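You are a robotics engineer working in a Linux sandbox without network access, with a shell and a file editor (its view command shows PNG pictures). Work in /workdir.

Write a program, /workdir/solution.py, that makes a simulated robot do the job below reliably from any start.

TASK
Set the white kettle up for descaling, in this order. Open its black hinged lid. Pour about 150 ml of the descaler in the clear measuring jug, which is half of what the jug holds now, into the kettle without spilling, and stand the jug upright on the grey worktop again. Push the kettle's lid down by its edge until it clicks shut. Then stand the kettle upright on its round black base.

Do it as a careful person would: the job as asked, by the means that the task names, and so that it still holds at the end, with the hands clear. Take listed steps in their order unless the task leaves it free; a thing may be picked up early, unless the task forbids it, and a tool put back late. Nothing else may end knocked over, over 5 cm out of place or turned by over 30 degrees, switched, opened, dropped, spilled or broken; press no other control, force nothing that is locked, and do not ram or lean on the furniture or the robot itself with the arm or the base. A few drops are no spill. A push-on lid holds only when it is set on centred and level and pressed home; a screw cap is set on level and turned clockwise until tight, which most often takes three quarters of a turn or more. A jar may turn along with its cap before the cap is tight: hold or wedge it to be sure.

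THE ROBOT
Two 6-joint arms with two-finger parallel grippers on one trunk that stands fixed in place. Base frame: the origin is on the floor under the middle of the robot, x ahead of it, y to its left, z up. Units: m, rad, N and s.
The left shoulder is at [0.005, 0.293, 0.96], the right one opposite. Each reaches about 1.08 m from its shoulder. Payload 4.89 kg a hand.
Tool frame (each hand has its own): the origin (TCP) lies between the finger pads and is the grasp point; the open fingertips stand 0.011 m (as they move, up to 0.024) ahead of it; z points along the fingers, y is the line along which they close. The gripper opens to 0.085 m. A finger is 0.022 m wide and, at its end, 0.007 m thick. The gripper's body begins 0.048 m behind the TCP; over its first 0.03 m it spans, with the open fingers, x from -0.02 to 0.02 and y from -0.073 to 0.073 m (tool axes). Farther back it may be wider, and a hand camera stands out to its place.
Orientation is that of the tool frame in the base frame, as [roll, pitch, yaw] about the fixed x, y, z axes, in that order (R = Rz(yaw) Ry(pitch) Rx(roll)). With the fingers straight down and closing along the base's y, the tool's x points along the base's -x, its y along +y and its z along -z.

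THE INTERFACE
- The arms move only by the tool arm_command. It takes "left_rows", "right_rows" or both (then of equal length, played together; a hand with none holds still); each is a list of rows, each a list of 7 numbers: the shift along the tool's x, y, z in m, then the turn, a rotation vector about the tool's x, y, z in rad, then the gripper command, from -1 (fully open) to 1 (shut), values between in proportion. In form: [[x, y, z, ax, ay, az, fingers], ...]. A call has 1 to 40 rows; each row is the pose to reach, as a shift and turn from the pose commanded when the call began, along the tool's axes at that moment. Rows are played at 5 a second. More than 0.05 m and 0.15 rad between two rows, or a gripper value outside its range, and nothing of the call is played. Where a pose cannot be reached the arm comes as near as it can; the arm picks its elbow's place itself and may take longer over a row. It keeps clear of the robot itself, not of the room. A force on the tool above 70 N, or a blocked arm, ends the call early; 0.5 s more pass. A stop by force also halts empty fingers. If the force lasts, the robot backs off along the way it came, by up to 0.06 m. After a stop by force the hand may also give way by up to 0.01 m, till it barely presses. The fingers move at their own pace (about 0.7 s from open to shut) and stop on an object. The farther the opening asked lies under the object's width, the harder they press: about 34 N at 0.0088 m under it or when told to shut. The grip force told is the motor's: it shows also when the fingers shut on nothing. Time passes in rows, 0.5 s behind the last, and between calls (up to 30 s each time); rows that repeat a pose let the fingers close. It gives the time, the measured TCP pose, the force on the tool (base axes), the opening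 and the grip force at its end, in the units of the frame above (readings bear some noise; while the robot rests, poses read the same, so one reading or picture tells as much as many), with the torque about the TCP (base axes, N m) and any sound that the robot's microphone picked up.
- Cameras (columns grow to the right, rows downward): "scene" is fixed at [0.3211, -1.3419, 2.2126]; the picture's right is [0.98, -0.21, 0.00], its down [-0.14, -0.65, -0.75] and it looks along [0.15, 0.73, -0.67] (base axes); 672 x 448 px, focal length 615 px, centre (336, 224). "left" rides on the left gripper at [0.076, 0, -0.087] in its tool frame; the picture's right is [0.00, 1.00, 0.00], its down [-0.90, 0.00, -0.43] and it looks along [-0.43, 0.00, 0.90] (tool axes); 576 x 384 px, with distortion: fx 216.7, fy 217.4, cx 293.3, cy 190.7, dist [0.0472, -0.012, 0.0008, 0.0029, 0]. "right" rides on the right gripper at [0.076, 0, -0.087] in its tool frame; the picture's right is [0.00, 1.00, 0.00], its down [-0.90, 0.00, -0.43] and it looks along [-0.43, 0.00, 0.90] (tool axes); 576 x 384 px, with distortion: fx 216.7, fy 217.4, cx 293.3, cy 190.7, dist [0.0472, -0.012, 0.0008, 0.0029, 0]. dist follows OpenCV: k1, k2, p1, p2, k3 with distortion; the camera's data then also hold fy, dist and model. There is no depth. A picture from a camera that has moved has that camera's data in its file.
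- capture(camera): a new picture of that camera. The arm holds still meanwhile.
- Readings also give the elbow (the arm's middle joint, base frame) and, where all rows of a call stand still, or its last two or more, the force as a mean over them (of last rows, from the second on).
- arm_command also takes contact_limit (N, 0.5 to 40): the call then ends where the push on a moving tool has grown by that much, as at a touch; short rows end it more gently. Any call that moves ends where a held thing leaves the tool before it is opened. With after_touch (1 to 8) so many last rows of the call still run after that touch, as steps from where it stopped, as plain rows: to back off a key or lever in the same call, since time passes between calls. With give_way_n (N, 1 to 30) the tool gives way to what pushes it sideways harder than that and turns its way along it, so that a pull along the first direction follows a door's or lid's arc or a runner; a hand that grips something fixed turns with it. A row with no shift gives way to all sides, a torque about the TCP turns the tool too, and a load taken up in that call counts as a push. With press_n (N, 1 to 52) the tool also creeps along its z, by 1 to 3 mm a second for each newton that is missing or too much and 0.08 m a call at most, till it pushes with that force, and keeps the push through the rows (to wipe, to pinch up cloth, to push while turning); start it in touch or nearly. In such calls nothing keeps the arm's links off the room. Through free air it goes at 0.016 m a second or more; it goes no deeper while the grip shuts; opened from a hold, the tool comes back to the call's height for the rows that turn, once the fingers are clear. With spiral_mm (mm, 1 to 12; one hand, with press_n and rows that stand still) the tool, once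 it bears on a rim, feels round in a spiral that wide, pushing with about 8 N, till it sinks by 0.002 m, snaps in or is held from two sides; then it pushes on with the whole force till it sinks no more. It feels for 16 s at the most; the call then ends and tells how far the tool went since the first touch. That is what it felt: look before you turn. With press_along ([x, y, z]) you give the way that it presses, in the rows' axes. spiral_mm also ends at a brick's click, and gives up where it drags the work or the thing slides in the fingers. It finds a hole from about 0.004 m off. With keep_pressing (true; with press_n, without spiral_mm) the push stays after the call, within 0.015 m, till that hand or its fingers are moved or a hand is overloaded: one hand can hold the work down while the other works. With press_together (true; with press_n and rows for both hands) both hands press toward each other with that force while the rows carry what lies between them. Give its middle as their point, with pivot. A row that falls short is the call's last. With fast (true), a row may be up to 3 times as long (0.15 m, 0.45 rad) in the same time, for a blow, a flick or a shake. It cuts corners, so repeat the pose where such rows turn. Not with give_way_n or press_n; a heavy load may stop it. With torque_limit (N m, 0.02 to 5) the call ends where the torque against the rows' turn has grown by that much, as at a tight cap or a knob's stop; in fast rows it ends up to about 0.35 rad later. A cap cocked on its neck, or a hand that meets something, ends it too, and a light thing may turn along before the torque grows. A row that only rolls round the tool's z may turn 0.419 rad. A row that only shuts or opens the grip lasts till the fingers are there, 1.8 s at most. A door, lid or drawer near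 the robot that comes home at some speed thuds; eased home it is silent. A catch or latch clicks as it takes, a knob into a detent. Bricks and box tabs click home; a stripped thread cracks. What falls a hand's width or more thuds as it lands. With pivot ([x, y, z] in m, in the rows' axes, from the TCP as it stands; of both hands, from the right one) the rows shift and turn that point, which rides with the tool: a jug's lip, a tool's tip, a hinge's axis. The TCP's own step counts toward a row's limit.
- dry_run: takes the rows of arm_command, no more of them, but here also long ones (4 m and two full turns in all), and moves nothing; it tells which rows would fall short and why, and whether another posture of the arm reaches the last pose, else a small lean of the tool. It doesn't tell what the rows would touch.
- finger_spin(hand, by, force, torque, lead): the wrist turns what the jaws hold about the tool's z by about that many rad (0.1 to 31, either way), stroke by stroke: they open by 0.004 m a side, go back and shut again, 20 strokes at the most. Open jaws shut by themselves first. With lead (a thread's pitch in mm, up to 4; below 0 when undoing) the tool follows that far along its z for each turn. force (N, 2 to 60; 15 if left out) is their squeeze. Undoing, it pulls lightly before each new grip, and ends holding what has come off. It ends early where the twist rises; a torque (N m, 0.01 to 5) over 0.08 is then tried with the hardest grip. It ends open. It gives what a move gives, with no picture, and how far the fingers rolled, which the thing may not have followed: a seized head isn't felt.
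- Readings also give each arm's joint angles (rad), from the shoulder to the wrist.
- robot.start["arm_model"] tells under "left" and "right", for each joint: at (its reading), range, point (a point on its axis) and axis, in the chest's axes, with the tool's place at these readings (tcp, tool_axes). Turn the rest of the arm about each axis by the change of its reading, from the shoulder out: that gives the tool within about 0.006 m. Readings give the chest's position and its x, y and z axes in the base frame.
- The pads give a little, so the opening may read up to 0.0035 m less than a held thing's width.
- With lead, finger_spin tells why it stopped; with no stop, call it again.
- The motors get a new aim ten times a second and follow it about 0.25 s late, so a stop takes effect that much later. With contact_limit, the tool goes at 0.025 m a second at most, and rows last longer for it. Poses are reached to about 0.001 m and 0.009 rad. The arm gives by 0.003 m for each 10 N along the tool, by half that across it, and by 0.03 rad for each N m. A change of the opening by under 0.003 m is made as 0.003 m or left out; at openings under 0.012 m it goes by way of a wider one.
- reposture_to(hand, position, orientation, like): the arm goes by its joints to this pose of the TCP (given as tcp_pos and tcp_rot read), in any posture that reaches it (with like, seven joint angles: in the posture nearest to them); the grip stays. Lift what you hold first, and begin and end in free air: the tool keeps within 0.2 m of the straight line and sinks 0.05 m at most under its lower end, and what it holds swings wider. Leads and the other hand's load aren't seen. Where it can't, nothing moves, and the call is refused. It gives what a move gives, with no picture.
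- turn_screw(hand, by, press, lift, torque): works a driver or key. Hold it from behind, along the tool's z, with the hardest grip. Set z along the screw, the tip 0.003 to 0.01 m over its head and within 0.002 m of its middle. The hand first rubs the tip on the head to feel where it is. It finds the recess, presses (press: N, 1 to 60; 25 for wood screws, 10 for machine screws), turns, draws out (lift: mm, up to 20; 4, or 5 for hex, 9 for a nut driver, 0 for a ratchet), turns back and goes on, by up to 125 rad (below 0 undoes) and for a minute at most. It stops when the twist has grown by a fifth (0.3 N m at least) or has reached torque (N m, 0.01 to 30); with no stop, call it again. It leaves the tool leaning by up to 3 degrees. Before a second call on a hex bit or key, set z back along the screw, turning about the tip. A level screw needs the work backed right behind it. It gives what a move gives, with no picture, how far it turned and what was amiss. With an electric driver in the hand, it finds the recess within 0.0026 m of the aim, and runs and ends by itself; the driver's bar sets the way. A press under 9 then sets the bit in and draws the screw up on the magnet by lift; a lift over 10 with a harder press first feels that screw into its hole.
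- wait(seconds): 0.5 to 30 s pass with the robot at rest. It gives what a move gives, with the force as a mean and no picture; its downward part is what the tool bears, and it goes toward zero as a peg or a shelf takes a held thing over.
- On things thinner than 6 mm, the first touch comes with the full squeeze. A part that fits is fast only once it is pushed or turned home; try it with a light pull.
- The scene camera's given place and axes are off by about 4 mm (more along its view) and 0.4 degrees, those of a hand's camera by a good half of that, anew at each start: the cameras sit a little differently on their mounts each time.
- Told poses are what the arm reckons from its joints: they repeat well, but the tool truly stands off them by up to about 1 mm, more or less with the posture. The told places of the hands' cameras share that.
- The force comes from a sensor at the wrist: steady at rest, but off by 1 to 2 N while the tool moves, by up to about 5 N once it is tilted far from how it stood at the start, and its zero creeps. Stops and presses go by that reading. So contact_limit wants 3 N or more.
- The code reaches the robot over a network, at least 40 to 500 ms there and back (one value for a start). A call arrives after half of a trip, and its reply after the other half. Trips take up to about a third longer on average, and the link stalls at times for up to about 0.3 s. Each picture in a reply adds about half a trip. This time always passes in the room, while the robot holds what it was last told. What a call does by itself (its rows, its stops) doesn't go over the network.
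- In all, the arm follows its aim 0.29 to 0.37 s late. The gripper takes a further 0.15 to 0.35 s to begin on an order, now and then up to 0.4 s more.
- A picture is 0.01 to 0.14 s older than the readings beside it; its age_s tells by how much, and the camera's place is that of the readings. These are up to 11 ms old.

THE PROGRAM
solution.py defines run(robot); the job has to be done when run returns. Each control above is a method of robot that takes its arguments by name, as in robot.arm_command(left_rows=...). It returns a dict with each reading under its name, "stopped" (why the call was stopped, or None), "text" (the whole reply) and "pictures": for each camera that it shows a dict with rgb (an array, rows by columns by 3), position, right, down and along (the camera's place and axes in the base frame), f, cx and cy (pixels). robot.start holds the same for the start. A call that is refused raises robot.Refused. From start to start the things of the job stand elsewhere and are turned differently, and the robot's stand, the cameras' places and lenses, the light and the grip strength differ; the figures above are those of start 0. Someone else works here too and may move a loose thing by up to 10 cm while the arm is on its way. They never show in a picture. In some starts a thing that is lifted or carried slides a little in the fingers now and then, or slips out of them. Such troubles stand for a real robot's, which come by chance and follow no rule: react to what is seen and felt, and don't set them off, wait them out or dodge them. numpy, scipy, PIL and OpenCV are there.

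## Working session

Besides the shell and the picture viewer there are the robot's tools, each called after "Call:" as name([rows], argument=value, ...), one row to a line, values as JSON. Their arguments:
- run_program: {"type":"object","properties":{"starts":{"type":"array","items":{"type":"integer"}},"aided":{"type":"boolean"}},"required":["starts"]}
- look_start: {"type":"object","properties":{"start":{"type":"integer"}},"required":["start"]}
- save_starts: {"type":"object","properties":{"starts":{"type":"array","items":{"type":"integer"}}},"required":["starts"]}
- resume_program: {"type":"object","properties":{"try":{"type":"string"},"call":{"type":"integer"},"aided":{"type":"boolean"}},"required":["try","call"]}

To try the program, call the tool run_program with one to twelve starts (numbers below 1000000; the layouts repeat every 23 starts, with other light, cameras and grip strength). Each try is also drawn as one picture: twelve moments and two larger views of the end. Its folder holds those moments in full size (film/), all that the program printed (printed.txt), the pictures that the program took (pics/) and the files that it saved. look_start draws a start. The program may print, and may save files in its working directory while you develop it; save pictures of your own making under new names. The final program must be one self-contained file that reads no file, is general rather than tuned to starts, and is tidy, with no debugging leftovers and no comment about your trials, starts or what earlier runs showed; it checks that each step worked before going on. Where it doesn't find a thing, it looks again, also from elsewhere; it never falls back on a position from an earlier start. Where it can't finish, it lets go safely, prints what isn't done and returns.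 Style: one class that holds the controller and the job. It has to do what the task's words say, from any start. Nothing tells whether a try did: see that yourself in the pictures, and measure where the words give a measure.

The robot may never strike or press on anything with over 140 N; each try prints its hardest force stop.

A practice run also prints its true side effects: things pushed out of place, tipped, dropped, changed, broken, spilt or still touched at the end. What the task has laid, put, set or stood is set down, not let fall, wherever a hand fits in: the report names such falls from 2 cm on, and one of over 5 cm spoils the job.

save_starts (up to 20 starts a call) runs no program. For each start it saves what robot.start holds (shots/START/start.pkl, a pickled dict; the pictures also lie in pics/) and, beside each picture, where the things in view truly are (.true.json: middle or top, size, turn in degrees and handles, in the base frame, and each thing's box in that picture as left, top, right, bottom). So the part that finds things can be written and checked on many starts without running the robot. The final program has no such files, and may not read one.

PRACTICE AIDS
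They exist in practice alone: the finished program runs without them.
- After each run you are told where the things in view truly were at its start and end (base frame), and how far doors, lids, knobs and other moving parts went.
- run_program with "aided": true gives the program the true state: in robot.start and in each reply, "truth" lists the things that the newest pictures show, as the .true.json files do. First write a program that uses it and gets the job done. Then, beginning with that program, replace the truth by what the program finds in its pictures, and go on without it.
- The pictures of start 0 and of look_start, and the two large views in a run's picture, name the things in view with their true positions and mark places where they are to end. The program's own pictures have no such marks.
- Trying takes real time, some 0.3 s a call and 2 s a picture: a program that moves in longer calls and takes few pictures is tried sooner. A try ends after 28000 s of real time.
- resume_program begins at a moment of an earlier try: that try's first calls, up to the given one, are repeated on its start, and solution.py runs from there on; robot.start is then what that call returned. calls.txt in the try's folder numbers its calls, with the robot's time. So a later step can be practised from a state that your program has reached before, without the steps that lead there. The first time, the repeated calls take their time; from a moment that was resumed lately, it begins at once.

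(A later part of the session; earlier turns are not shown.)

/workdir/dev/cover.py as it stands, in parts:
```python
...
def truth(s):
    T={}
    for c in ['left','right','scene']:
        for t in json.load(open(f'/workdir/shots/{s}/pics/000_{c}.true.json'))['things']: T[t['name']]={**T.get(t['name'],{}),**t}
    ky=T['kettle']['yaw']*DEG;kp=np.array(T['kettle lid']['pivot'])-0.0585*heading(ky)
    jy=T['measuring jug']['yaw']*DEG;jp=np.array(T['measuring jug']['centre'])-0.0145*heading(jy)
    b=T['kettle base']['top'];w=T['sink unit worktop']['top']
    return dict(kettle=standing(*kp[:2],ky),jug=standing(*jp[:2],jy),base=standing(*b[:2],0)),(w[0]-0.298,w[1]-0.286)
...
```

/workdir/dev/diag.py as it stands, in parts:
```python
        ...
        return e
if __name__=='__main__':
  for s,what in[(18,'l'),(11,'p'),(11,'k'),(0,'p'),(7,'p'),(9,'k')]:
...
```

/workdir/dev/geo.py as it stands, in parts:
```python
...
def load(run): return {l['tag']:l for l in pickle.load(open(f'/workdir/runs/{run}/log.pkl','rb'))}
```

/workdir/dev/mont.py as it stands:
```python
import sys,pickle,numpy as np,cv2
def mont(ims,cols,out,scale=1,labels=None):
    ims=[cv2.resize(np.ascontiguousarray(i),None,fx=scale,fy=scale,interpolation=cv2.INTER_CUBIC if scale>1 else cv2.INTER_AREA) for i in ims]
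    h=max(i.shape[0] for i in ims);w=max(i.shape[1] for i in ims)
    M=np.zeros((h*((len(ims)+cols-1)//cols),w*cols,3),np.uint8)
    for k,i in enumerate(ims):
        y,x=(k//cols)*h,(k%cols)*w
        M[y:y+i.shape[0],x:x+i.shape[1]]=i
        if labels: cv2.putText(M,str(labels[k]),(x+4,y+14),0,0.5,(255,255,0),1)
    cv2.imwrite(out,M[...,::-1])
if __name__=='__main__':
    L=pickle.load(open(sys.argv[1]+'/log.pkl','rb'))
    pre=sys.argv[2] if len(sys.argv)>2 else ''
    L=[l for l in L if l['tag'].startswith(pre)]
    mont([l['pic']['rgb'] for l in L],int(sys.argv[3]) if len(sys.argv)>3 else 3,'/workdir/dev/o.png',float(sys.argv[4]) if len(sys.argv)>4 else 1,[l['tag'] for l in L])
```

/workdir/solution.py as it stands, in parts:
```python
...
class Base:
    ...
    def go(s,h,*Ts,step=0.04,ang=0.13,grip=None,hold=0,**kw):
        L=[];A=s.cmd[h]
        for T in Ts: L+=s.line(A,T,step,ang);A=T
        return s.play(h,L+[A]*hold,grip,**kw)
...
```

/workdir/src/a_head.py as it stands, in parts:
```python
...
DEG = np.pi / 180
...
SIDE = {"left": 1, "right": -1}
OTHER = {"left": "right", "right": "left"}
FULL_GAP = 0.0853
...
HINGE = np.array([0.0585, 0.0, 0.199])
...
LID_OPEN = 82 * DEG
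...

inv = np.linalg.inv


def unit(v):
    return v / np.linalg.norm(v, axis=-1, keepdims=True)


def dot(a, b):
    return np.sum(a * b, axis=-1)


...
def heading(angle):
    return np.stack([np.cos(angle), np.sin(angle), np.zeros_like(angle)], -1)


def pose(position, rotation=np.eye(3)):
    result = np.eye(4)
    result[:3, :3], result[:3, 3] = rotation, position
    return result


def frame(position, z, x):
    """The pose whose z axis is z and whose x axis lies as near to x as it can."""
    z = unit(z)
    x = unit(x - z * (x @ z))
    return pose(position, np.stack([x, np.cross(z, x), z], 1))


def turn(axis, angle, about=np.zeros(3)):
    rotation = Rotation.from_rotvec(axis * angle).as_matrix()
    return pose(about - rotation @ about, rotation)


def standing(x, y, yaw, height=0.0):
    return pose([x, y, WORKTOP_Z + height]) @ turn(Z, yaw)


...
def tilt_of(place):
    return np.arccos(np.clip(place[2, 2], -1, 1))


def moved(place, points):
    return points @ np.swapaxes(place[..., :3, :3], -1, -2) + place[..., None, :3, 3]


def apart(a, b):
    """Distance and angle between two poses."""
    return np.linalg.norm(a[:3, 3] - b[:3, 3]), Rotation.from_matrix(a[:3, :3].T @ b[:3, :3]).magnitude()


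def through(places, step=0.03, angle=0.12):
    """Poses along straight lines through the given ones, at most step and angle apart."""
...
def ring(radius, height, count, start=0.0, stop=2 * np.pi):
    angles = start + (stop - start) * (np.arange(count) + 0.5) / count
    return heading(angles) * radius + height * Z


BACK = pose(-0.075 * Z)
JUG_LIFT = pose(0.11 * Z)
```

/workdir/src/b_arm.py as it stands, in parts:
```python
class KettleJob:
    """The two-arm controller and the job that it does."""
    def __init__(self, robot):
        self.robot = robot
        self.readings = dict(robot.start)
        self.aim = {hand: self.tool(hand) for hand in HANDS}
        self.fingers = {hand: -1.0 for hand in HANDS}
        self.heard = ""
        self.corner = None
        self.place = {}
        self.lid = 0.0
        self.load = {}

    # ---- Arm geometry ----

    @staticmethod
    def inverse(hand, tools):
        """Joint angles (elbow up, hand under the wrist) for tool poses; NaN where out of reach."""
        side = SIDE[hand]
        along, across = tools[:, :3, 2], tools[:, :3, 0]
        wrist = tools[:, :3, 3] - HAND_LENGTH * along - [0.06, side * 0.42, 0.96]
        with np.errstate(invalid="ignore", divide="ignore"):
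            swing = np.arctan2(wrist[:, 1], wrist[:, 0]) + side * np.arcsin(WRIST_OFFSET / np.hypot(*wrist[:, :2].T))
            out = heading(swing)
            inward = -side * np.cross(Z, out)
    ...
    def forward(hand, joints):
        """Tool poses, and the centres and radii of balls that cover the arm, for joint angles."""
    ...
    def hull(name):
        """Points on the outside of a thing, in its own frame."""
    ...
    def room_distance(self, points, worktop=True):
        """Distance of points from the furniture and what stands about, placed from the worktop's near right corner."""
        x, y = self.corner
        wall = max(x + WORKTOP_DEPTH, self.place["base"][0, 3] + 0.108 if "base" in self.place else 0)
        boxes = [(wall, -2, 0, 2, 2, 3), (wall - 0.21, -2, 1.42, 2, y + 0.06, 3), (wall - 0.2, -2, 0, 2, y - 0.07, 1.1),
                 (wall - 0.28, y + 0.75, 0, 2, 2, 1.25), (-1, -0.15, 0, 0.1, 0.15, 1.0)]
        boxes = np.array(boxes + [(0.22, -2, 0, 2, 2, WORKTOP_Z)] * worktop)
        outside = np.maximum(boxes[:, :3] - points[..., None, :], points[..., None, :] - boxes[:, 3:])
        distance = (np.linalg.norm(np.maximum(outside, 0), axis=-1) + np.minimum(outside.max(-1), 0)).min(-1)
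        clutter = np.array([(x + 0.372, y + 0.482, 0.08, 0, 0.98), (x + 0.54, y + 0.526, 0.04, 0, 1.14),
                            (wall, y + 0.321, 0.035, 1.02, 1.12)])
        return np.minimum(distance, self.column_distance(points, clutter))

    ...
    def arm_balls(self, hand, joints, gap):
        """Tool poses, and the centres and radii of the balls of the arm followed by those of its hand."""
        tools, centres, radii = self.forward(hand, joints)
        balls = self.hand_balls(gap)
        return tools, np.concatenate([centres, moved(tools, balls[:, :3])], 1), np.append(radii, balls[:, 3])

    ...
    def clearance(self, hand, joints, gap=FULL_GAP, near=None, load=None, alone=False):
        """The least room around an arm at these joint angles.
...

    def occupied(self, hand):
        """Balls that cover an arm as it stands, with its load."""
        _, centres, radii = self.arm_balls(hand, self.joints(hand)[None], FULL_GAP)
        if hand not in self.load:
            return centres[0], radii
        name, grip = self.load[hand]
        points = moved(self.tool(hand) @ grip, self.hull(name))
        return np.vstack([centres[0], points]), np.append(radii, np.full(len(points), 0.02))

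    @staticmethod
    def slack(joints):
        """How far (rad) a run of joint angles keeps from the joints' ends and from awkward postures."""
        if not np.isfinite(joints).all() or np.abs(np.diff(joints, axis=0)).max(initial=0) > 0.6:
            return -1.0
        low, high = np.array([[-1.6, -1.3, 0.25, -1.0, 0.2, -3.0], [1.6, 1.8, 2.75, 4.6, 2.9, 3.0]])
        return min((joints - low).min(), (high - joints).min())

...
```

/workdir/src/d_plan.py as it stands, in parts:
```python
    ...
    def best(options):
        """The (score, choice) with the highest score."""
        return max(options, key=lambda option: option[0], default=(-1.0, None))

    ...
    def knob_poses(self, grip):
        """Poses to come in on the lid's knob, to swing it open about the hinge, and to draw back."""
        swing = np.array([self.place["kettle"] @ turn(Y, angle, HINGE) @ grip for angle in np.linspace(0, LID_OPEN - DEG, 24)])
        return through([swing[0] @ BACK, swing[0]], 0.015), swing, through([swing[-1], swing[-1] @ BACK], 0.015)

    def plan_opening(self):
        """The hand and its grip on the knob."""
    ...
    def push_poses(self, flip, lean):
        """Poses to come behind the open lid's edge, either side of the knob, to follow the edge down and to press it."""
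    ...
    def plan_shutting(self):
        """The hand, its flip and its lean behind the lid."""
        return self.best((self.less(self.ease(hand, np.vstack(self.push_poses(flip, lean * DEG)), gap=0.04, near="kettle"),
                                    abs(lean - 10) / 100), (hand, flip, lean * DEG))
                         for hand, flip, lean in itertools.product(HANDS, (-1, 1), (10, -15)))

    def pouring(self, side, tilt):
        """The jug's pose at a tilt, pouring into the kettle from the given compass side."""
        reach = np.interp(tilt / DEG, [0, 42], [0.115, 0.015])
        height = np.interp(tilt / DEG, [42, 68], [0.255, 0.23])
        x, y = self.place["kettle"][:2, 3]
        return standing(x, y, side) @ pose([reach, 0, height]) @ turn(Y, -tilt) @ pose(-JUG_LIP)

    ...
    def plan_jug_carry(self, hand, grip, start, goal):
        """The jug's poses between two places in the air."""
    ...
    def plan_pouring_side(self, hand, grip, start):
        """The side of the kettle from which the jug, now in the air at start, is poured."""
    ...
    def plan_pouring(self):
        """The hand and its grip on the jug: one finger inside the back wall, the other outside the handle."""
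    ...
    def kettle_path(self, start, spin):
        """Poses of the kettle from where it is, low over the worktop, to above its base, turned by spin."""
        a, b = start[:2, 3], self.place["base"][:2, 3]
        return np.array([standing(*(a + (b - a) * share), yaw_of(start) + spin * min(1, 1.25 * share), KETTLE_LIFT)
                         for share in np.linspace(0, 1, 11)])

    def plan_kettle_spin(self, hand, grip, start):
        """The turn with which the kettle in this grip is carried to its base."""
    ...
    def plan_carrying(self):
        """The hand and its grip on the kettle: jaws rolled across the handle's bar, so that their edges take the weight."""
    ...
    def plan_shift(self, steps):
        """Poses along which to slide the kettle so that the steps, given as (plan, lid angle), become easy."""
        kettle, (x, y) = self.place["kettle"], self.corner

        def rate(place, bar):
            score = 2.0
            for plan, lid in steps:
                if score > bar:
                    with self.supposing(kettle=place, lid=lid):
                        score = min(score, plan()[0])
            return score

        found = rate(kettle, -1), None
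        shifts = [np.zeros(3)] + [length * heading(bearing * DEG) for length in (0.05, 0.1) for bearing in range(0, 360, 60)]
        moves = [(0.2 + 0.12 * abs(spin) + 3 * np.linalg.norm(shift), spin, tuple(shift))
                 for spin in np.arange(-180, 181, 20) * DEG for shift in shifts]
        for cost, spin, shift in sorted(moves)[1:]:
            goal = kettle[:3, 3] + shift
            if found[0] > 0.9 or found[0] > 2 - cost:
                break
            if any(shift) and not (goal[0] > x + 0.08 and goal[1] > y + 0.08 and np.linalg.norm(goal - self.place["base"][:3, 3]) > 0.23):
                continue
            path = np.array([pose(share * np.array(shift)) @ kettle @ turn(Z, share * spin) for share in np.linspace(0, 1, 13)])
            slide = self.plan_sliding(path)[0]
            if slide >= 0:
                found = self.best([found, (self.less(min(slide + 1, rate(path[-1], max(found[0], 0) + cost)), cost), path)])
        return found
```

```bash
cd /workdir; python3 - <<'E'
b=open('src/b_arm.py').read()
b=b.replace('''        x, y = self.corner
        wall = max(''','''        if self.corner is None or "kettle" not in self.place:
            return np.minimum(points[..., 2] - 1.17, np.maximum(0.74 - points[..., 0], 0.0) + 0.0 * points[..., 0])
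        x, y = self.corner
        wall = max(''')
b=b.replace('''            return np.minimum(points[..., 2] - 1.17, np.maximum(0.74 - points[..., 0], 0.0) + 0.0 * points[..., 0])
''','''            return np.minimum(np.maximum(points[..., 2] - 1.17, 0.25 - points[..., 0]), 0.74 - points[..., 0])
''')
i=b.index("    def occupied(");k=b.index("    @staticmethod\n    def slack")
b=b[:i]+'''    def occupied(self, hand):
        """Balls that cover an arm and its load as it stands, and wherever it is about to go."""
        tools, centres, radii = self.arm_balls(hand, np.vstack([self.joints(hand), *self.reserved.get(hand, ())]), FULL_GAP)
        if hand in self.load:
            name, grip = self.load[hand]
            points = moved(tools @ grip, self.hull(name)[::2])
            centres, radii = np.concatenate([centres, points], 1), np.append(radii, np.full(points.shape[1], 0.02))
        return centres.reshape(-1, 3), np.tile(radii, len(tools))

'''+b[k:]
b=b.replace("        self.load = {}\n","        self.load = {}\n        self.reserved = {}\n        self.full = None\n")
open('src/b_arm.py','w').write(b)
p=open('src/d_plan.py').read()
p=p.replace("for length in (0.05, 0.1) for","for length in (0.05, 0.1, 0.15) for")
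open('src/d_plan.py','w').write(p)
a=open('src/a_head.py').read()
a=a.replace("inv = np.linalg.inv\n","inv = np.linalg.inv\nTrouble = RuntimeError\n")
open('src/a_head.py','w').write(a)
E
cat > src/c_motion.py <<'E'
    # ---- Motion ----

    def note(self, reply):
        self.readings.update(reply)
        self.heard += "".join(line for line in reply["text"].splitlines() if line.startswith("heard"))
        return reply

    def tool(self, hand):
        rotation = Rotation.from_euler("xyz", self.readings[hand + "_tcp_rot"]).as_matrix()
        return pose(self.readings[hand + "_tcp_pos"], rotation)

    def joints(self, hand):
        return np.delete(self.readings[hand + "_joint angles"], 2)

    def gap(self, hand):
        return self.readings[hand + "_finger_gap"]

    def force(self, hand):
        return np.array(self.readings[hand + "_contact_force"])

    def follow(self, hand, poses, step=0.04, angle=0.13, touch=None):
        """Moves the tool through poses. With touch (N) it ends at a contact; the result tells whether it did."""
        path = through([self.aim[hand], *poses], step, angle)[1:]
        for part in np.array_split(path, (len(path) + 39) // 40):
            steps = inv(self.aim[hand]) @ part
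            rows = np.column_stack([steps[:, :3, 3], Rotation.from_matrix(steps[:, :3, :3]).as_rotvec(),
                                    np.full(len(part), self.fingers[hand])])
            limit = {"contact_limit": touch} if touch else {}
            stopped = self.note(self.robot.arm_command(**{hand + "_rows": rows.tolist()}, **limit))["stopped"]
            if touch and stopped and "as much as was asked" in stopped:
                line = through([self.aim[hand], *part], 0.0005)
                self.aim[hand] = line[np.linalg.norm(line[:, :3, 3] - self.tool(hand)[:3, 3], axis=1).argmin()]
                return True
            distance, twist = apart(part[-1], self.tool(hand))
            self.aim[hand] = part[-1]
            if stopped or distance > 0.015 or twist > 0.15:
                self.aim[hand] = self.tool(hand)
                raise Trouble(f"the {hand} arm didn't get there: {stopped or 'it fell short'}")
        return False

    def set_gap(self, gap, hand):
        """Sets the opening that the next rows ask for."""
        self.fingers[hand] = float(np.clip(1 - 2 * gap / FULL_GAP, -1, 1))

    def jaws(self, hand, gap):
        self.set_gap(gap, hand)
        self.follow(hand, [self.aim[hand]])

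    def pause(self, seconds):
        self.note(self.robot.wait(seconds=seconds))

    def route(self, hand, goal):
        """Tool poses on a free way to the goal, straight in the joints or by way of poses in between."""
        start, end = self.inverse(hand, np.array([self.aim[hand], goal]))
        lift, drop = self.inverse(hand, pose(0.1 * Z) @ np.array([self.aim[hand], goal]))
        rest = self.inverse(hand, self.rest_pose(hand)[None])[0]
        random = np.random.default_rng(0)
        detours = [[], [drop], [lift], [lift, drop], [rest], [lift, rest, drop]]
        detours += [[(start + end) / 2 + random.normal(0, 0.35, 6)] for _ in range(60)]
        detours += [[start + random.normal(0, 0.25, 6), end + random.normal(0, 0.25, 6)] for _ in range(200)]
        options = dict(gap=FULL_GAP, load=self.load.get(hand))
        room = min(self.clearance(hand, np.array([start, end]), **options) - 0.004, 0.025)
        for detour in detours:
            stops = np.array([start, *detour, end])
            if min(self.slack(stop[None]) for stop in stops[1:]) < 0 or not np.isfinite(start).all():
                continue
            legs = []
            for a, b in zip(stops, stops[1:]):
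                tools = self.forward(hand, np.linspace(a, b, 9))[0]
                distance, twist = np.sum([apart(*pair) for pair in zip(tools, tools[1:])], 0)
                legs.append(np.linspace(a, b, 2 + int(max(distance / 0.04, twist / 0.13)))[1:])
            if self.clearance(hand, np.vstack(legs), **options) >= room:
                return self.forward(hand, np.vstack(legs))[0]
        raise Trouble(f"no free way for the {hand} arm")

    def travel(self, hand, goal, gap=FULL_GAP):
        """Takes an empty hand to the goal."""
        self.set_gap(gap, hand)
        if max(apart(self.aim[hand], goal)) > 1e-4:
            self.follow(hand, self.route(hand, goal), 0.049, 0.148)

    @staticmethod
    def rest_pose(hand):
        return frame(np.array([0.32, SIDE[hand] * 0.58, 1.32]), -Z, -X)

    def park(self, hand):
        self.travel(hand, self.rest_pose(hand))

    @staticmethod
    def viewpoint(target, bearing, elevation, distance, roll):
        """The tool pose whose camera looks at the target from there, keeping it clear of the fingers."""
        sight = -(heading(bearing) * np.cos(elevation) + Z * np.sin(elevation))
        up = turn(sight, roll)[:3, :3] @ (Z * np.cos(elevation) - heading(bearing) * np.sin(elevation))
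        return frame(target - distance * sight, sight, up) @ turn(Y, 13 * DEG) @ pose([-0.076, 0, 0.087])

    def plan_view(self, hands, target, bearings, elevations, distances, sights=(), own=None):
        """The hand and tool pose for a picture of the target; earlier choices and a free sight count for more."""
        options = []
        for hand in hands:
            now = self.joints(hand)
            choices = itertools.product(enumerate(bearings), enumerate(elevations), enumerate(distances))
            for (i, bearing), (j, elevation), (k, distance) in choices:
                tools = np.array([self.viewpoint(target, bearing, elevation * DEG, distance, roll)
                                  for roll in np.arange(6) * 60 * DEG])
                cost = 0.5 * i / len(bearings) + 0.2 * j + 0.2 * k
                if len(sights):
                    eye = moved(tools[0], np.array([[0.076, 0, -0.087]]))[0]
                    balls = self.occupied(OTHER[hand]) if OTHER[hand] in self.load else None
                    cost += 3 * (1 - self.in_sight(eye, sights, own, balls).mean())
                for tool, joints in zip(tools, self.inverse(hand, tools)):
                    way = cost + 0.05 * np.abs(joints - now).max()
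                    if self.slack(joints[None]) > 0.05 and 10 - way > self.best(options)[0]:
                        ease = self.ease(hand, [tool], alone=OTHER[hand] not in self.load, gap=FULL_GAP)
                        options += [(8 + ease - way, (hand, tool))] * (ease > 1)
        return self.best(options)

    def in_sight(self, eye, points, own=None, balls=None):
        """Which points are not hidden from the eye by the kettle's body or by these balls."""
        free = np.ones(len(points), bool)
        kettle = self.where("kettle") if own is None else own
        if kettle is not None:
            start, ends = moved(inv(kettle), eye[None])[0], moved(inv(kettle), points)
            rays = ends - start + 1e-9
            low, high = np.sort((np.array([[0.0], [0.197]]) - start[2]) / rays[:, 2], axis=0)
            low, high = np.maximum(low, 0), np.minimum(high, 1)
            nearest = start + rays * np.clip(-(rays[:, :2] @ start[:2]) / dot(rays[:, :2], rays[:, :2]), low, high)[:, None]
            free &= (low >= high) | (np.hypot(nearest[:, 0], nearest[:, 1]) > 0.075 - 0.092 * nearest[:, 2])
        if balls is not None:
            rays, centres = points - eye, balls[0] - eye
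            shares = np.clip(rays @ centres.T / dot(rays, rays)[:, None], 0, 1)
            free &= (np.linalg.norm(shares[..., None] * rays[:, None] - centres, axis=-1) > balls[1]).all(1)
        return free

    def where(self, name):
        """A thing's pose, standing or in a hand; None where it isn't known."""
        for hand, (held, grip) in self.load.items():
            if held == name:
                return self.tool(hand) @ grip
        return self.place.get(name)

    def look(self, hands, target, bearings, elevations, distances, sights=()):
        """Takes a hand to a good viewpoint, and gives it with its picture."""
        hand, tool = self.need(self.plan_view(hands, target, bearings, elevations, distances, sights), "look from there")
        if OTHER[hand] not in self.load:
            self.park(OTHER[hand])
        self.travel(hand, tool)
        return hand, self.snap(hand)

    @staticmethod
    def need(plan, purpose):
        if plan[0] < 0:
            raise Trouble("no way to " + purpose)
        return plan[1]

E
cat > dev/aid.py <<'E'
import pickle,time
def kabsch(A,B):
    A=np.array(A,float);B=np.array(B,float);a,b=A.mean(0),B.mean(0);U,_,V=np.linalg.svd((B-b).T@(A-a));R=U@np.diag([1,1,np.linalg.det(U@V)])@V;return pose(b-R@a,R)
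def true_pose(t,name):
    if name=='base':
        b=t['kettle base'];p=b.get('top') or b['centre'];return standing(p[0],p[1],0)
    if name=='jug':
        j=t['measuring jug'];c=np.array(j['centre']);y=j['yaw']*DEG
        if j['tilt']==0 and j['foot_top_z'][0]<0.912:
            p=c-0.0145*heading(y);return standing(p[0],p[1],y)
        d=unit(np.array(j['handles'][0])-c);side=unit(np.cross(Z,d));R=np.stack([d,side,np.cross(d,side)],1)@turn(Y,np.arctan2(0.0075,0.081))[:3,:3]
        return pose(c-R@[0.0145,0,0.0725],R)
    k=t['kettle'];l=t['kettle lid'];y=k['yaw']*DEG
    if k['tilt']==0 and k['foot_top_z'][0]<0.912:
        p=np.array(k['centre'])-0.0285*heading(y);return standing(p[0],p[1],y)
    A=[(0.0285,0,0.098),(0.1225,0,0.113),HINGE,HINGE+0.1*Y];B=[k['centre'],k['handles'][0],l['pivot'],np.array(l['pivot'])+0.1*unit(np.array(l['axis']))]
    if abs(l['now'])<1: A.append((-0.016,0,0.222));B.append(l['handles'][0])
    return kabsch(A,B)
class Dev(KettleJob):
    """records pictures with the truth"""
    def __init__(s,robot):
        s.truth={};s.log=[];s.tag='';super().__init__(robot);s.note(robot.start)
    def note(s,r):
        for t in r.get('truth') or []: s.truth[t['name']]=t
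        return super().note(r)
    def record(s,cam,pic):
        pic={**pic,'rgb':cv2.imencode('.png',pic['rgb'])[1]}
        s.log.append(dict(tag=s.tag,cam=cam,pic=pic,truth=dict(s.truth),fresh=[t['name'] for t in s.readings.get('truth') or []],readings={k:v for k,v in s.readings.items() if k not in('pictures','truth','arm_model','text')},
            place=dict(s.place),load=dict(s.load),lid=s.lid,corner=s.corner))
    def save(s): pickle.dump(s.log,open('log.pkl','wb'))
class Aided(Dev):
    def snap(s,cam):
        p=s.note(s.robot.capture(camera=cam))['pictures'][cam];s.record(cam,p);return p
    def know(s,*names):
        w=s.truth['sink unit worktop'].get('top');s.corner=s.corner or (w[0]-0.298,w[1]-0.286)
        for n in names or('kettle','jug','base'): s.place[n]=true_pose(s.truth,n)
        s.lid=LID_OPEN if s.truth['kettle lid']['now']>40 else 0.
    def odd(s): return [l for l in s.readings['text'].split('\n') if not l.startswith(('left','right','chest','time'))]
E
cat > dev/e12.py <<'E'
def run(robot):
    s=Aided(robot);s.know()
    hand,grip=s.need(s.plan_opening(),'open');s.park(OTHER[hand])
    come,swing,leave=s.knob_poses(grip);s.travel(hand,come[0],0.05);s.tag='knob';s.snap(hand);s.know('kettle');come,swing,leave=s.knob_poses(grip)
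    s.follow(hand,come,touch=6);s.jaws(hand,0);g=s.gap(hand);s.follow(hand,swing);s.jaws(hand,0.05);s.follow(hand,leave);s.snap(hand);s.know();print('lid',g,s.truth['kettle lid']['now'])
    hand,grip=s.need(s.plan_pouring(),'pour');s.park(OTHER[hand]);jug=s.place['jug']
    s.travel(hand,BACKUP@jug@grip,0.07);s.tag='jugpre';s.snap(hand);s.know('jug');jug=s.place['jug']
    s.follow(hand,[jug@grip],0.015,touch=5);s.jaws(hand,0);s.tag='juggrip';s.snap(hand);s.load[hand]=('jug',inv(grip))
    s.follow(hand,[JUG_LIFT@jug@grip],0.012)
    side=s.need(s.plan_pouring_side(hand,grip,JUG_LIFT@jug),'side');path=s.need(s.plan_jug_carry(hand,grip,JUG_LIFT@jug,s.pouring(side,0)),'carry')
    s.follow(hand,path@grip,0.025,0.1)
    s.reserved[hand]=s.inverse(hand,np.array([s.pouring(side,t)@grip for t in np.linspace(0,74*DEG,5)]))
    mid=s.pouring(side,50*DEG);sights=np.vstack([moved(s.place['kettle'],ring(0.06,0.2,8)),moved(mid,ring(0.055,0.03,4)),moved(mid,ring(0.06,0.145,4))])
    s.tag='obs0';obs,_=s.look([OTHER[hand]],(moved(mid,np.array([[0,0,0.08]]))[0]+s.place['kettle'][:3,3]+0.17*Z)/2,side+np.array([90,-90,60,-60,120,-120,30,-30,150,-150,0,180])*DEG,(20,35,50),(0.3,0.38),sights)
    s.snap(hand);print(hand,'side',side/DEG,'obs',s.tool(obs)[:3,3])
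    for t in (40,50,53,56,58,60,62,64,66):
        t0=tilt_of(s.aim[hand]@inv(grip))
        s.follow(hand,[s.pouring(side,a)@grip for a in np.linspace(t0,t*DEG,2+int((t*DEG-t0)/0.06))[1:]],0.02,0.07)
        F=[s.force(hand)[2]];M=[s.readings[hand+'_moment']];o=s.odd()
        for k in range(4 if t>45 else 1):
            s.pause(0.5 if k<3 else 2);F.append(s.readings[hand+'_mean force'][2]);o+=s.odd()
            if k==0 and t in(40,58,62,66): s.tag='pour%d'%t;s.snap(obs);s.snap(hand)
        print(t,'true %.1f %d'%(tilt_of(true_pose(s.truth,'jug'))/DEG,s.truth['measuring jug']['tilt']),'t',s.readings['time'],np.round(F,2),s.readings[hand+'_moment'],set(o))
    s.follow(hand,[s.pouring(side,a)@grip for a in np.linspace(66*DEG,0,14)],0.03,0.1);s.tag='obs1';s.snap(obs);s.snap(hand);print(s.truth['measuring jug'],s.truth['kettle'])
    s.reserved={};s.park(obs);s.follow(hand,path[::-1]@grip,0.025,0.1)
    s.follow(hand,[pose(0.02*Z)@jug@grip],0.02);s.follow(hand,[pose(-0.02*Z)@jug@grip],0.01,touch=4);s.jaws(hand,0.07);s.load={};s.follow(hand,[BACKUP@jug@grip],0.02);s.tag='jugpost';s.snap(hand);s.know()
    hand,flip,lean=s.need(s.plan_shutting(),'shut');s.park(OTHER[hand]);come,arc,press=s.push_poses(flip,lean)
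    s.travel(hand,come[0],0.04);s.tag='pushpre';s.snap(hand);s.heard='';s.follow(hand,come)
    for k in range(0,20,2): s.follow(hand,arc[k:k+2]);print(s.truth['kettle lid']['now'],s.heard,end='; ')
    print(s.follow(hand,press,touch=8),s.force(hand),s.truth['kettle lid']['now'],s.heard);s.follow(hand,[pose(0.09*Z)@s.aim[hand]]);s.tag='shut';s.snap(hand);s.know()
    hand,grip=s.need(s.plan_carrying(),'carry');s.park(OTHER[hand]);k=s.place['kettle']
    s.travel(hand,k@grip@BACK,0.064);s.tag='ketpre';s.snap(hand);print('touch',s.follow(hand,[k@grip],0.015,touch=6));s.jaws(hand,0);s.load[hand]=('kettle',inv(grip))
    def rel(tag):
        D=inv(s.aim[hand]@inv(grip))@true_pose(s.truth,'kettle');print(tag,np.round(D[:3,3]*1000),np.round(Rotation.from_matrix(D[:3,:3]).as_rotvec()/DEG,1),s.gap(hand),s.readings[hand+'_gripper_force'])
    rel('grip');path=s.kettle_path(k,s.need(s.plan_kettle_spin(hand,grip,k),'spin'));s.follow(hand,path[:1]@grip,0.008);s.tag='ketup';s.snap(hand);rel('up')
    s.follow(hand,path@grip,0.02,0.08);s.tag='ketover';s.snap(hand);rel('over')
    print(s.follow(hand,[pose(-0.045*Z)@path[-1]@grip],0.005,touch=7),s.aim[hand][2,3]-0.91-grip[2,3]);rel('down');s.jaws(hand,0.064);s.load={};rel('open')
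    print(s.follow(hand,[s.aim[hand]@BACK],0.015,touch=6));s.tag='ketpost';s.snap(hand);s.know();print(np.round(s.place['kettle'][:3,3]-s.place['base'][:3,3],3),s.truth['kettle']['tilt']);s.park(hand)
    s.save()
BACKUP=pose(0.07*Z)
E
cat > dev/mk.sh <<'E'
#!/bin/bash
# build solution.py from the parts and the named dev files
cd /workdir; cat src/*.py > solution.py; for f in "$@"; do cat dev/$f.py >> solution.py; done; python3 -c "import ast;ast.parse(open('solution.py').read())"
E
chmod +x dev/mk.sh; dev/mk.sh aid e12
```

```text
(no output)
```

Call:
run_program(starts=[9], aided=true)

```text
start 9: the program crashed; ended at 48 s after 17 calls; force stops 0; side effects: measuring jug is still touched; picture: runs/016_start9/film.png
truly, at the start (base frame, m): kettle lid middle [0.456, -0.076, 1.109], turned to -0.0 degrees (shut 0.0, open 82.0); measuring jug middle [0.535, 0.136, 0.982], turned -77.0 degrees; kettle middle [0.459, -0.103, 1.008], turned -83.0 degrees; sink unit worktop top [0.649, -0.025, 0.91], turned -90.0 degrees; kettle base top [0.848, -0.114, 0.927], turned -102.0 degrees; kettle switch middle [0.366, -0.139, 0.932], turned to -0.0 degrees (shut 0.0, open 14.0)
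truly, at the end (base frame, m): kettle lid middle [0.462, -0.125, 1.166], turned to 82.0 degrees (shut 0.0, open 82.0); measuring jug middle [0.333, 0.089, 1.089], turned 127.0 degrees; kettle middle [0.459, -0.103, 1.008], turned -83.0 degrees; sink unit worktop top [0.649, -0.025, 0.91], turned -90.0 degrees; kettle base top [0.848, -0.114, 0.927], turned -102.0 degrees; kettle switch middle [0.366, -0.138, 0.932], turned to 0.0 degrees (shut 0.0, open 14.0)
truly, parts that move: kettle lid turns from 0 (shut) to 82 (open) degrees: -0 at the start, -0 to 82 on the way, 82 at the end; kettle switch turns from 0 (shut) to 14 (open) degrees: -0 at the start, -0 to -0 on the way, 0 at the end; top sink unit drawer slides from 0 (shut) to 475 (open) mm: 0 at the start, 0 to 0 on the way, 0 at the end; second sink unit drawer slides from 0 (shut) to 475 (open) mm: 0 at the start, 0 to 0 on the way, 0 at the end
lid 0.0236 82.0
Traceback (most recent call last):
  File "solution.py", line 676, in run
    s.tag='obs0';obs,_=s.look([OTHER[hand]],(moved(mid,np.array([[0,0,0.08]]))[0]+s.place['kettle'][:3,3]+0.17*Z)/2,side+np.array([90,-90,60,-60,120,-120,30,-30,150,-150,0,180])*DEG,(20,35,50),(0.3,0.38),sights)
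                       ~~~~~~^^^^^^^^^^^^^^^^^^^^^^^^^^^^^^^^^^^^^^^^^^^^^^^^^^^^^^^^^^^^^^^^^^^^^^^^^^^^^^^^^^^^^^^^^^^^^^^^^^^^^^^^^^^^^^^^^^^^^^^^^^^^^^^^^^^^^^^^^^^^^^^^^^^^^^^^^^^^^^^^^^^^^^^^^^^^^^^^^^^^^^
  File "solution.py", line 440, in look
    hand, tool = self.need(self.plan_view(hands, target, bearings, elevations, distances, sights), "look from there")
                           ~~~~~~~~~~~~~~^^^^^^^^^^^^^^^^^^^^^^^^^^^^^^^^^^^^^^^^^^^^^^^^^^^^^^^^
  File "solution.py", line 411, in plan_view
    options += [(8 + ease - way, (hand, tool))] * (ease > 1)
               ~~~~~~~~~~~~~~~~~~~~~~~~~~~~~~~~~^~~~~~~~~~~~
TypeError: can't multiply sequence by non-int of type 'numpy.bool'
```

```bash
cd /workdir; python3 - <<'E'
c=open('src/c_motion.py').read()
c=c.replace('''                        ease = self.ease(hand, [tool], alone=OTHER[hand] not in self.load, gap=FULL_GAP)
                        options += [(8 + ease - way, (hand, tool))] * (ease > 1)
''','''                        ease = self.ease(hand, [tool], alone=OTHER[hand] not in self.load, gap=FULL_GAP)
                        if ease > 1:
                            options.append((8 + ease - way, (hand, tool)))
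''')
open('src/c_motion.py','w').write(c)
E
cat > dev/mock.py <<'E'
"""kinematic stand-in for the robot, to catch logic errors and planning gaps offline"""
import sys,json,pickle,time,numpy as np
ns={'__name__':'sol'};exec(compile(open('/workdir/solution.py').read(),'solution.py','exec'),ns);globals().update({k:v for k,v in ns.items() if not k.startswith('__')})
class Mock:
    Refused=ValueError
    def __init__(m,s):
        m.start=pickle.load(open(f'/workdir/shots/{s}/start.pkl','rb'));m.T={}
        for c in['left','right','scene']:
            for t in json.load(open(f'/workdir/shots/{s}/pics/000_{c}.true.json'))['things']: m.T[t['name']]={**m.T.get(t['name'],{}),**t}
        m.start['truth']=list(m.T.values());m.r={k:v for k,v in m.start.items() if k!='pictures'}
        m.P={h:pose(m.r[h+'_tcp_pos'],Rotation.from_euler('xyz',m.r[h+'_tcp_rot']).as_matrix()) for h in HANDS};m.n=0
    def reply(m,dt,**kw):
        m.n+=1;m.r['time']+=dt
        for h in HANDS:
            m.r[h+'_tcp_pos']=m.P[h][:3,3].tolist();m.r[h+'_tcp_rot']=Rotation.from_matrix(m.P[h][:3,:3]).as_euler('xyz').tolist()
            m.r[h+'_joint angles']=np.insert(KettleJob.inverse(h,m.P[h][None])[0],2,0).tolist();m.r[h+'_mean force']=[0,0,0]
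        return {**m.r,**kw}
    def arm_command(m,contact_limit=None,**kw):
        for h in HANDS:
            rows=np.array(kw.get(h+'_rows',[]))
            if len(rows):
                Ts=[m.P[h]]+[m.P[h]@pose(r[:3],Rotation.from_rotvec(r[3:6]).as_matrix()) for r in rows];assert len(rows)<=40
                for a,b in zip(Ts,Ts[1:]): d,t=apart(a,b);assert d<=0.05 and t<=0.15,(d,t)
                m.P[h]=Ts[-1];m.r[h+'_finger_gap']=(1-rows[-1,6])/2*0.0853;n=len(rows)
        return m.reply(0.2*n+0.9)
    def wait(m,seconds): return m.reply(seconds)
    def capture(m,camera): return m.reply(0.2,pictures={camera:m.start['pictures'][camera]})
if __name__=='__main__':
    for s in map(int,sys.argv[1:]):
        m=Mock(s);t=time.time();ns['run'](m);print('start',s,'sim',m.r['time'],'calls',m.n,'cpu',time.time()-t)
E
dev/mk.sh aid e12; cd /tmp && python3 /workdir/dev/mock.py 9 2>&1 | tail -8 | cut -c1-300
```

```text
up [  0.  -0. -45.] [-0.  0. -0.] 0.0 0.1
over [394. -19. -45.] [ -0.   0. 100.] 0.0 0.1
False -5.551115123125783e-17
down [394. -19.   0.] [ -0.   0. 100.] 0.0 0.1
open [394. -19.   0.] [ -0.   0. 100.] 0.064 0.1
False
[-0.392  0.039  0.   ] 0
start 9 sim 171.2 calls 109 cpu 0.8544855117797852
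```

Call:
run_program(starts=[9], aided=true)

```text
start 9: the program ran to its end; ended at 197 s after 110 calls; force stops 0; side effects: none; picture: runs/017_start9/film.png
truly, at the start (base frame, m): kettle lid middle [0.456, -0.076, 1.109], turned to -0.0 degrees (shut 0.0, open 82.0); measuring jug middle [0.535, 0.136, 0.982], turned -77.0 degrees; kettle middle [0.459, -0.103, 1.008], turned -83.0 degrees; sink unit worktop top [0.649, -0.025, 0.91], turned -90.0 degrees; kettle base top [0.848, -0.114, 0.927], turned -102.0 degrees; kettle switch middle [0.366, -0.139, 0.932], turned to -0.0 degrees (shut 0.0, open 14.0)
truly, at the end (base frame, m): kettle lid middle [0.845, -0.113, 1.125], turned to -0.0 degrees (shut 0.0, open 82.0); measuring jug middle [0.537, 0.13, 0.982], turned -76.0 degrees; kettle middle [0.817, -0.11, 1.024], turned 176.0 degrees; sink unit worktop top [0.649, -0.025, 0.91], turned -90.0 degrees; kettle base top [0.848, -0.114, 0.927], turned -102.0 degrees
truly, parts that move: kettle lid turns from 0 (shut) to 82 (open) degrees: -0 at the start, -0 to 82 on the way, -0 at the end; kettle switch turns from 0 (shut) to 14 (open) degrees: -0 at the start, -0 to -0 on the way, 0 at the end; top sink unit drawer slides from 0 (shut) to 475 (open) mm: 0 at the start, 0 to 0 on the way, 0 at the end; second sink unit drawer slides from 0 (shut) to 475 (open) mm: 0 at the start, 0 to 0 on the way, 0 at the end; top left spares cabinet drawer slides from 0 (shut) to 117 (open) mm: 0 at the start, 0 to 0 on the way, 0 at the end; middle left spares cabinet drawer slides from 0 (shut) to 117 (open) mm: 0 at the start, 0 to 0 on the way, 0 at the end
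lid 0.0236 82.0
right side 126.99999999999999 obs [0.5346 0.1136 1.2182]
40 true 41.4 41 t 56.9 [-4.5  -4.18] [-0.13, -0.26, -0.13] set()
50 true 50.8 51 t 64.3 [-4.3  -4.11 -4.1  -4.11 -4.14] [-0.08, -0.28, -0.23] set()
53 true 54.2 54 t 71.2 [-4.4  -4.32 -4.32 -4.34 -4.33] [-0.13, -0.34, -0.24] set()
56 true 57.4 57 t 77.9 [-4.2  -3.97 -3.95 -3.95 -3.97] [-0.19, -0.31, -0.22] set()
58 true 59.6 59 t 85.2 [-4.1  -4.12 -4.12 -4.1  -4.05] [-0.16, -0.32, -0.27] set()
60 true 61.3 61 t 92.0 [-4.1  -4.15 -4.06 -4.01 -3.95] [-0.16, -0.24, -0.21] set()
62 true 63.4 63 t 99.1 [-3.7  -3.62 -3.55 -3.48 -3.43] [-0.2, -0.3, -0.28] set()
64 true 65.1 65 t 105.9 [-3.2  -3.28 -3.2  -3.14 -3.08] [-0.15, -0.27, -0.28] set()
66 true 66.7 67 t 112.9 [-2.7  -2.68 -2.6  -2.57 -2.52] [-0.23, -0.28, -0.27] set()
{'name': 'measuring jug', 'centre': [0.332, 0.09, 1.089], 'size': [0.173, 0.12, 0.145], 'yaw': 127.0, 'tilt': 2, 'foot_top_z': [1.014, 1.165], 'handles': [[0.283, 0.154, 1.099]]} {'name': 'kettle', 'centre': [0.459, -0.103, 1.008], 'size': [0.219, 0.156, 0.196], 'yaw': -83.0, 'tilt': 0, 'foot_top_z': [0.91, 1.106], 'handles': [[0.47, -0.196, 1.023]]}
77.7 ; -0.0 heard: click; -0.0 heard: click; -0.0 heard: click; -0.0 heard: click; -0.0 heard: click; -0.0 heard: click; -0.0 heard: click; -0.0 heard: click; -0.0 heard: click; True [0.5 0.9 1.4] -0.0 heard: click
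touch False
grip [-2. -0.  4.] [-0.5  3.1 -3.5] 0.0348 37.7
up [-6. -6.  9.] [-1.8  5.1 -1.8] 0.0348 37.3
over [-11.  -3.  10.] [-0.9  6.3 -2.2] 0.0348 37.1
True 0.014499999999999902
down [-12.  -5.  10.] [-1.2  7.  -1.3] 0.0344 35.8
open [ 3. -2.  2.] [-0.1  0.  -1. ] 0.0636 0.1
False
[-0.003  0.002  0.016] 0
```

```bash
cd /workdir; cat > dev/logs.py <<'E'
import sys,pickle,glob,numpy as np,cv2
sys.path.insert(0,'/workdir/dev')
from mont import mont
def load(run):
    L=pickle.load(open(glob.glob(f'/workdir/runs/{run}*')[0]+'/log.pkl','rb'))
    for l in L: l['pic']['rgb']=cv2.imdecode(l['pic']['rgb'],1)
    return L
if __name__=='__main__':
    L=[l for l in load(sys.argv[1]) if l['tag'].startswith(tuple(sys.argv[2].split(',')))]
    mont([l['pic']['rgb'] for l in L],int(sys.argv[3]),'/workdir/dev/o.png',float(sys.argv[4]),[l['tag']+' '+l['cam'][0] for l in L])
E
python3 dev/logs.py 017 obs,pour58,pour66,ket 3 0.85
```

```text
(no output)
```

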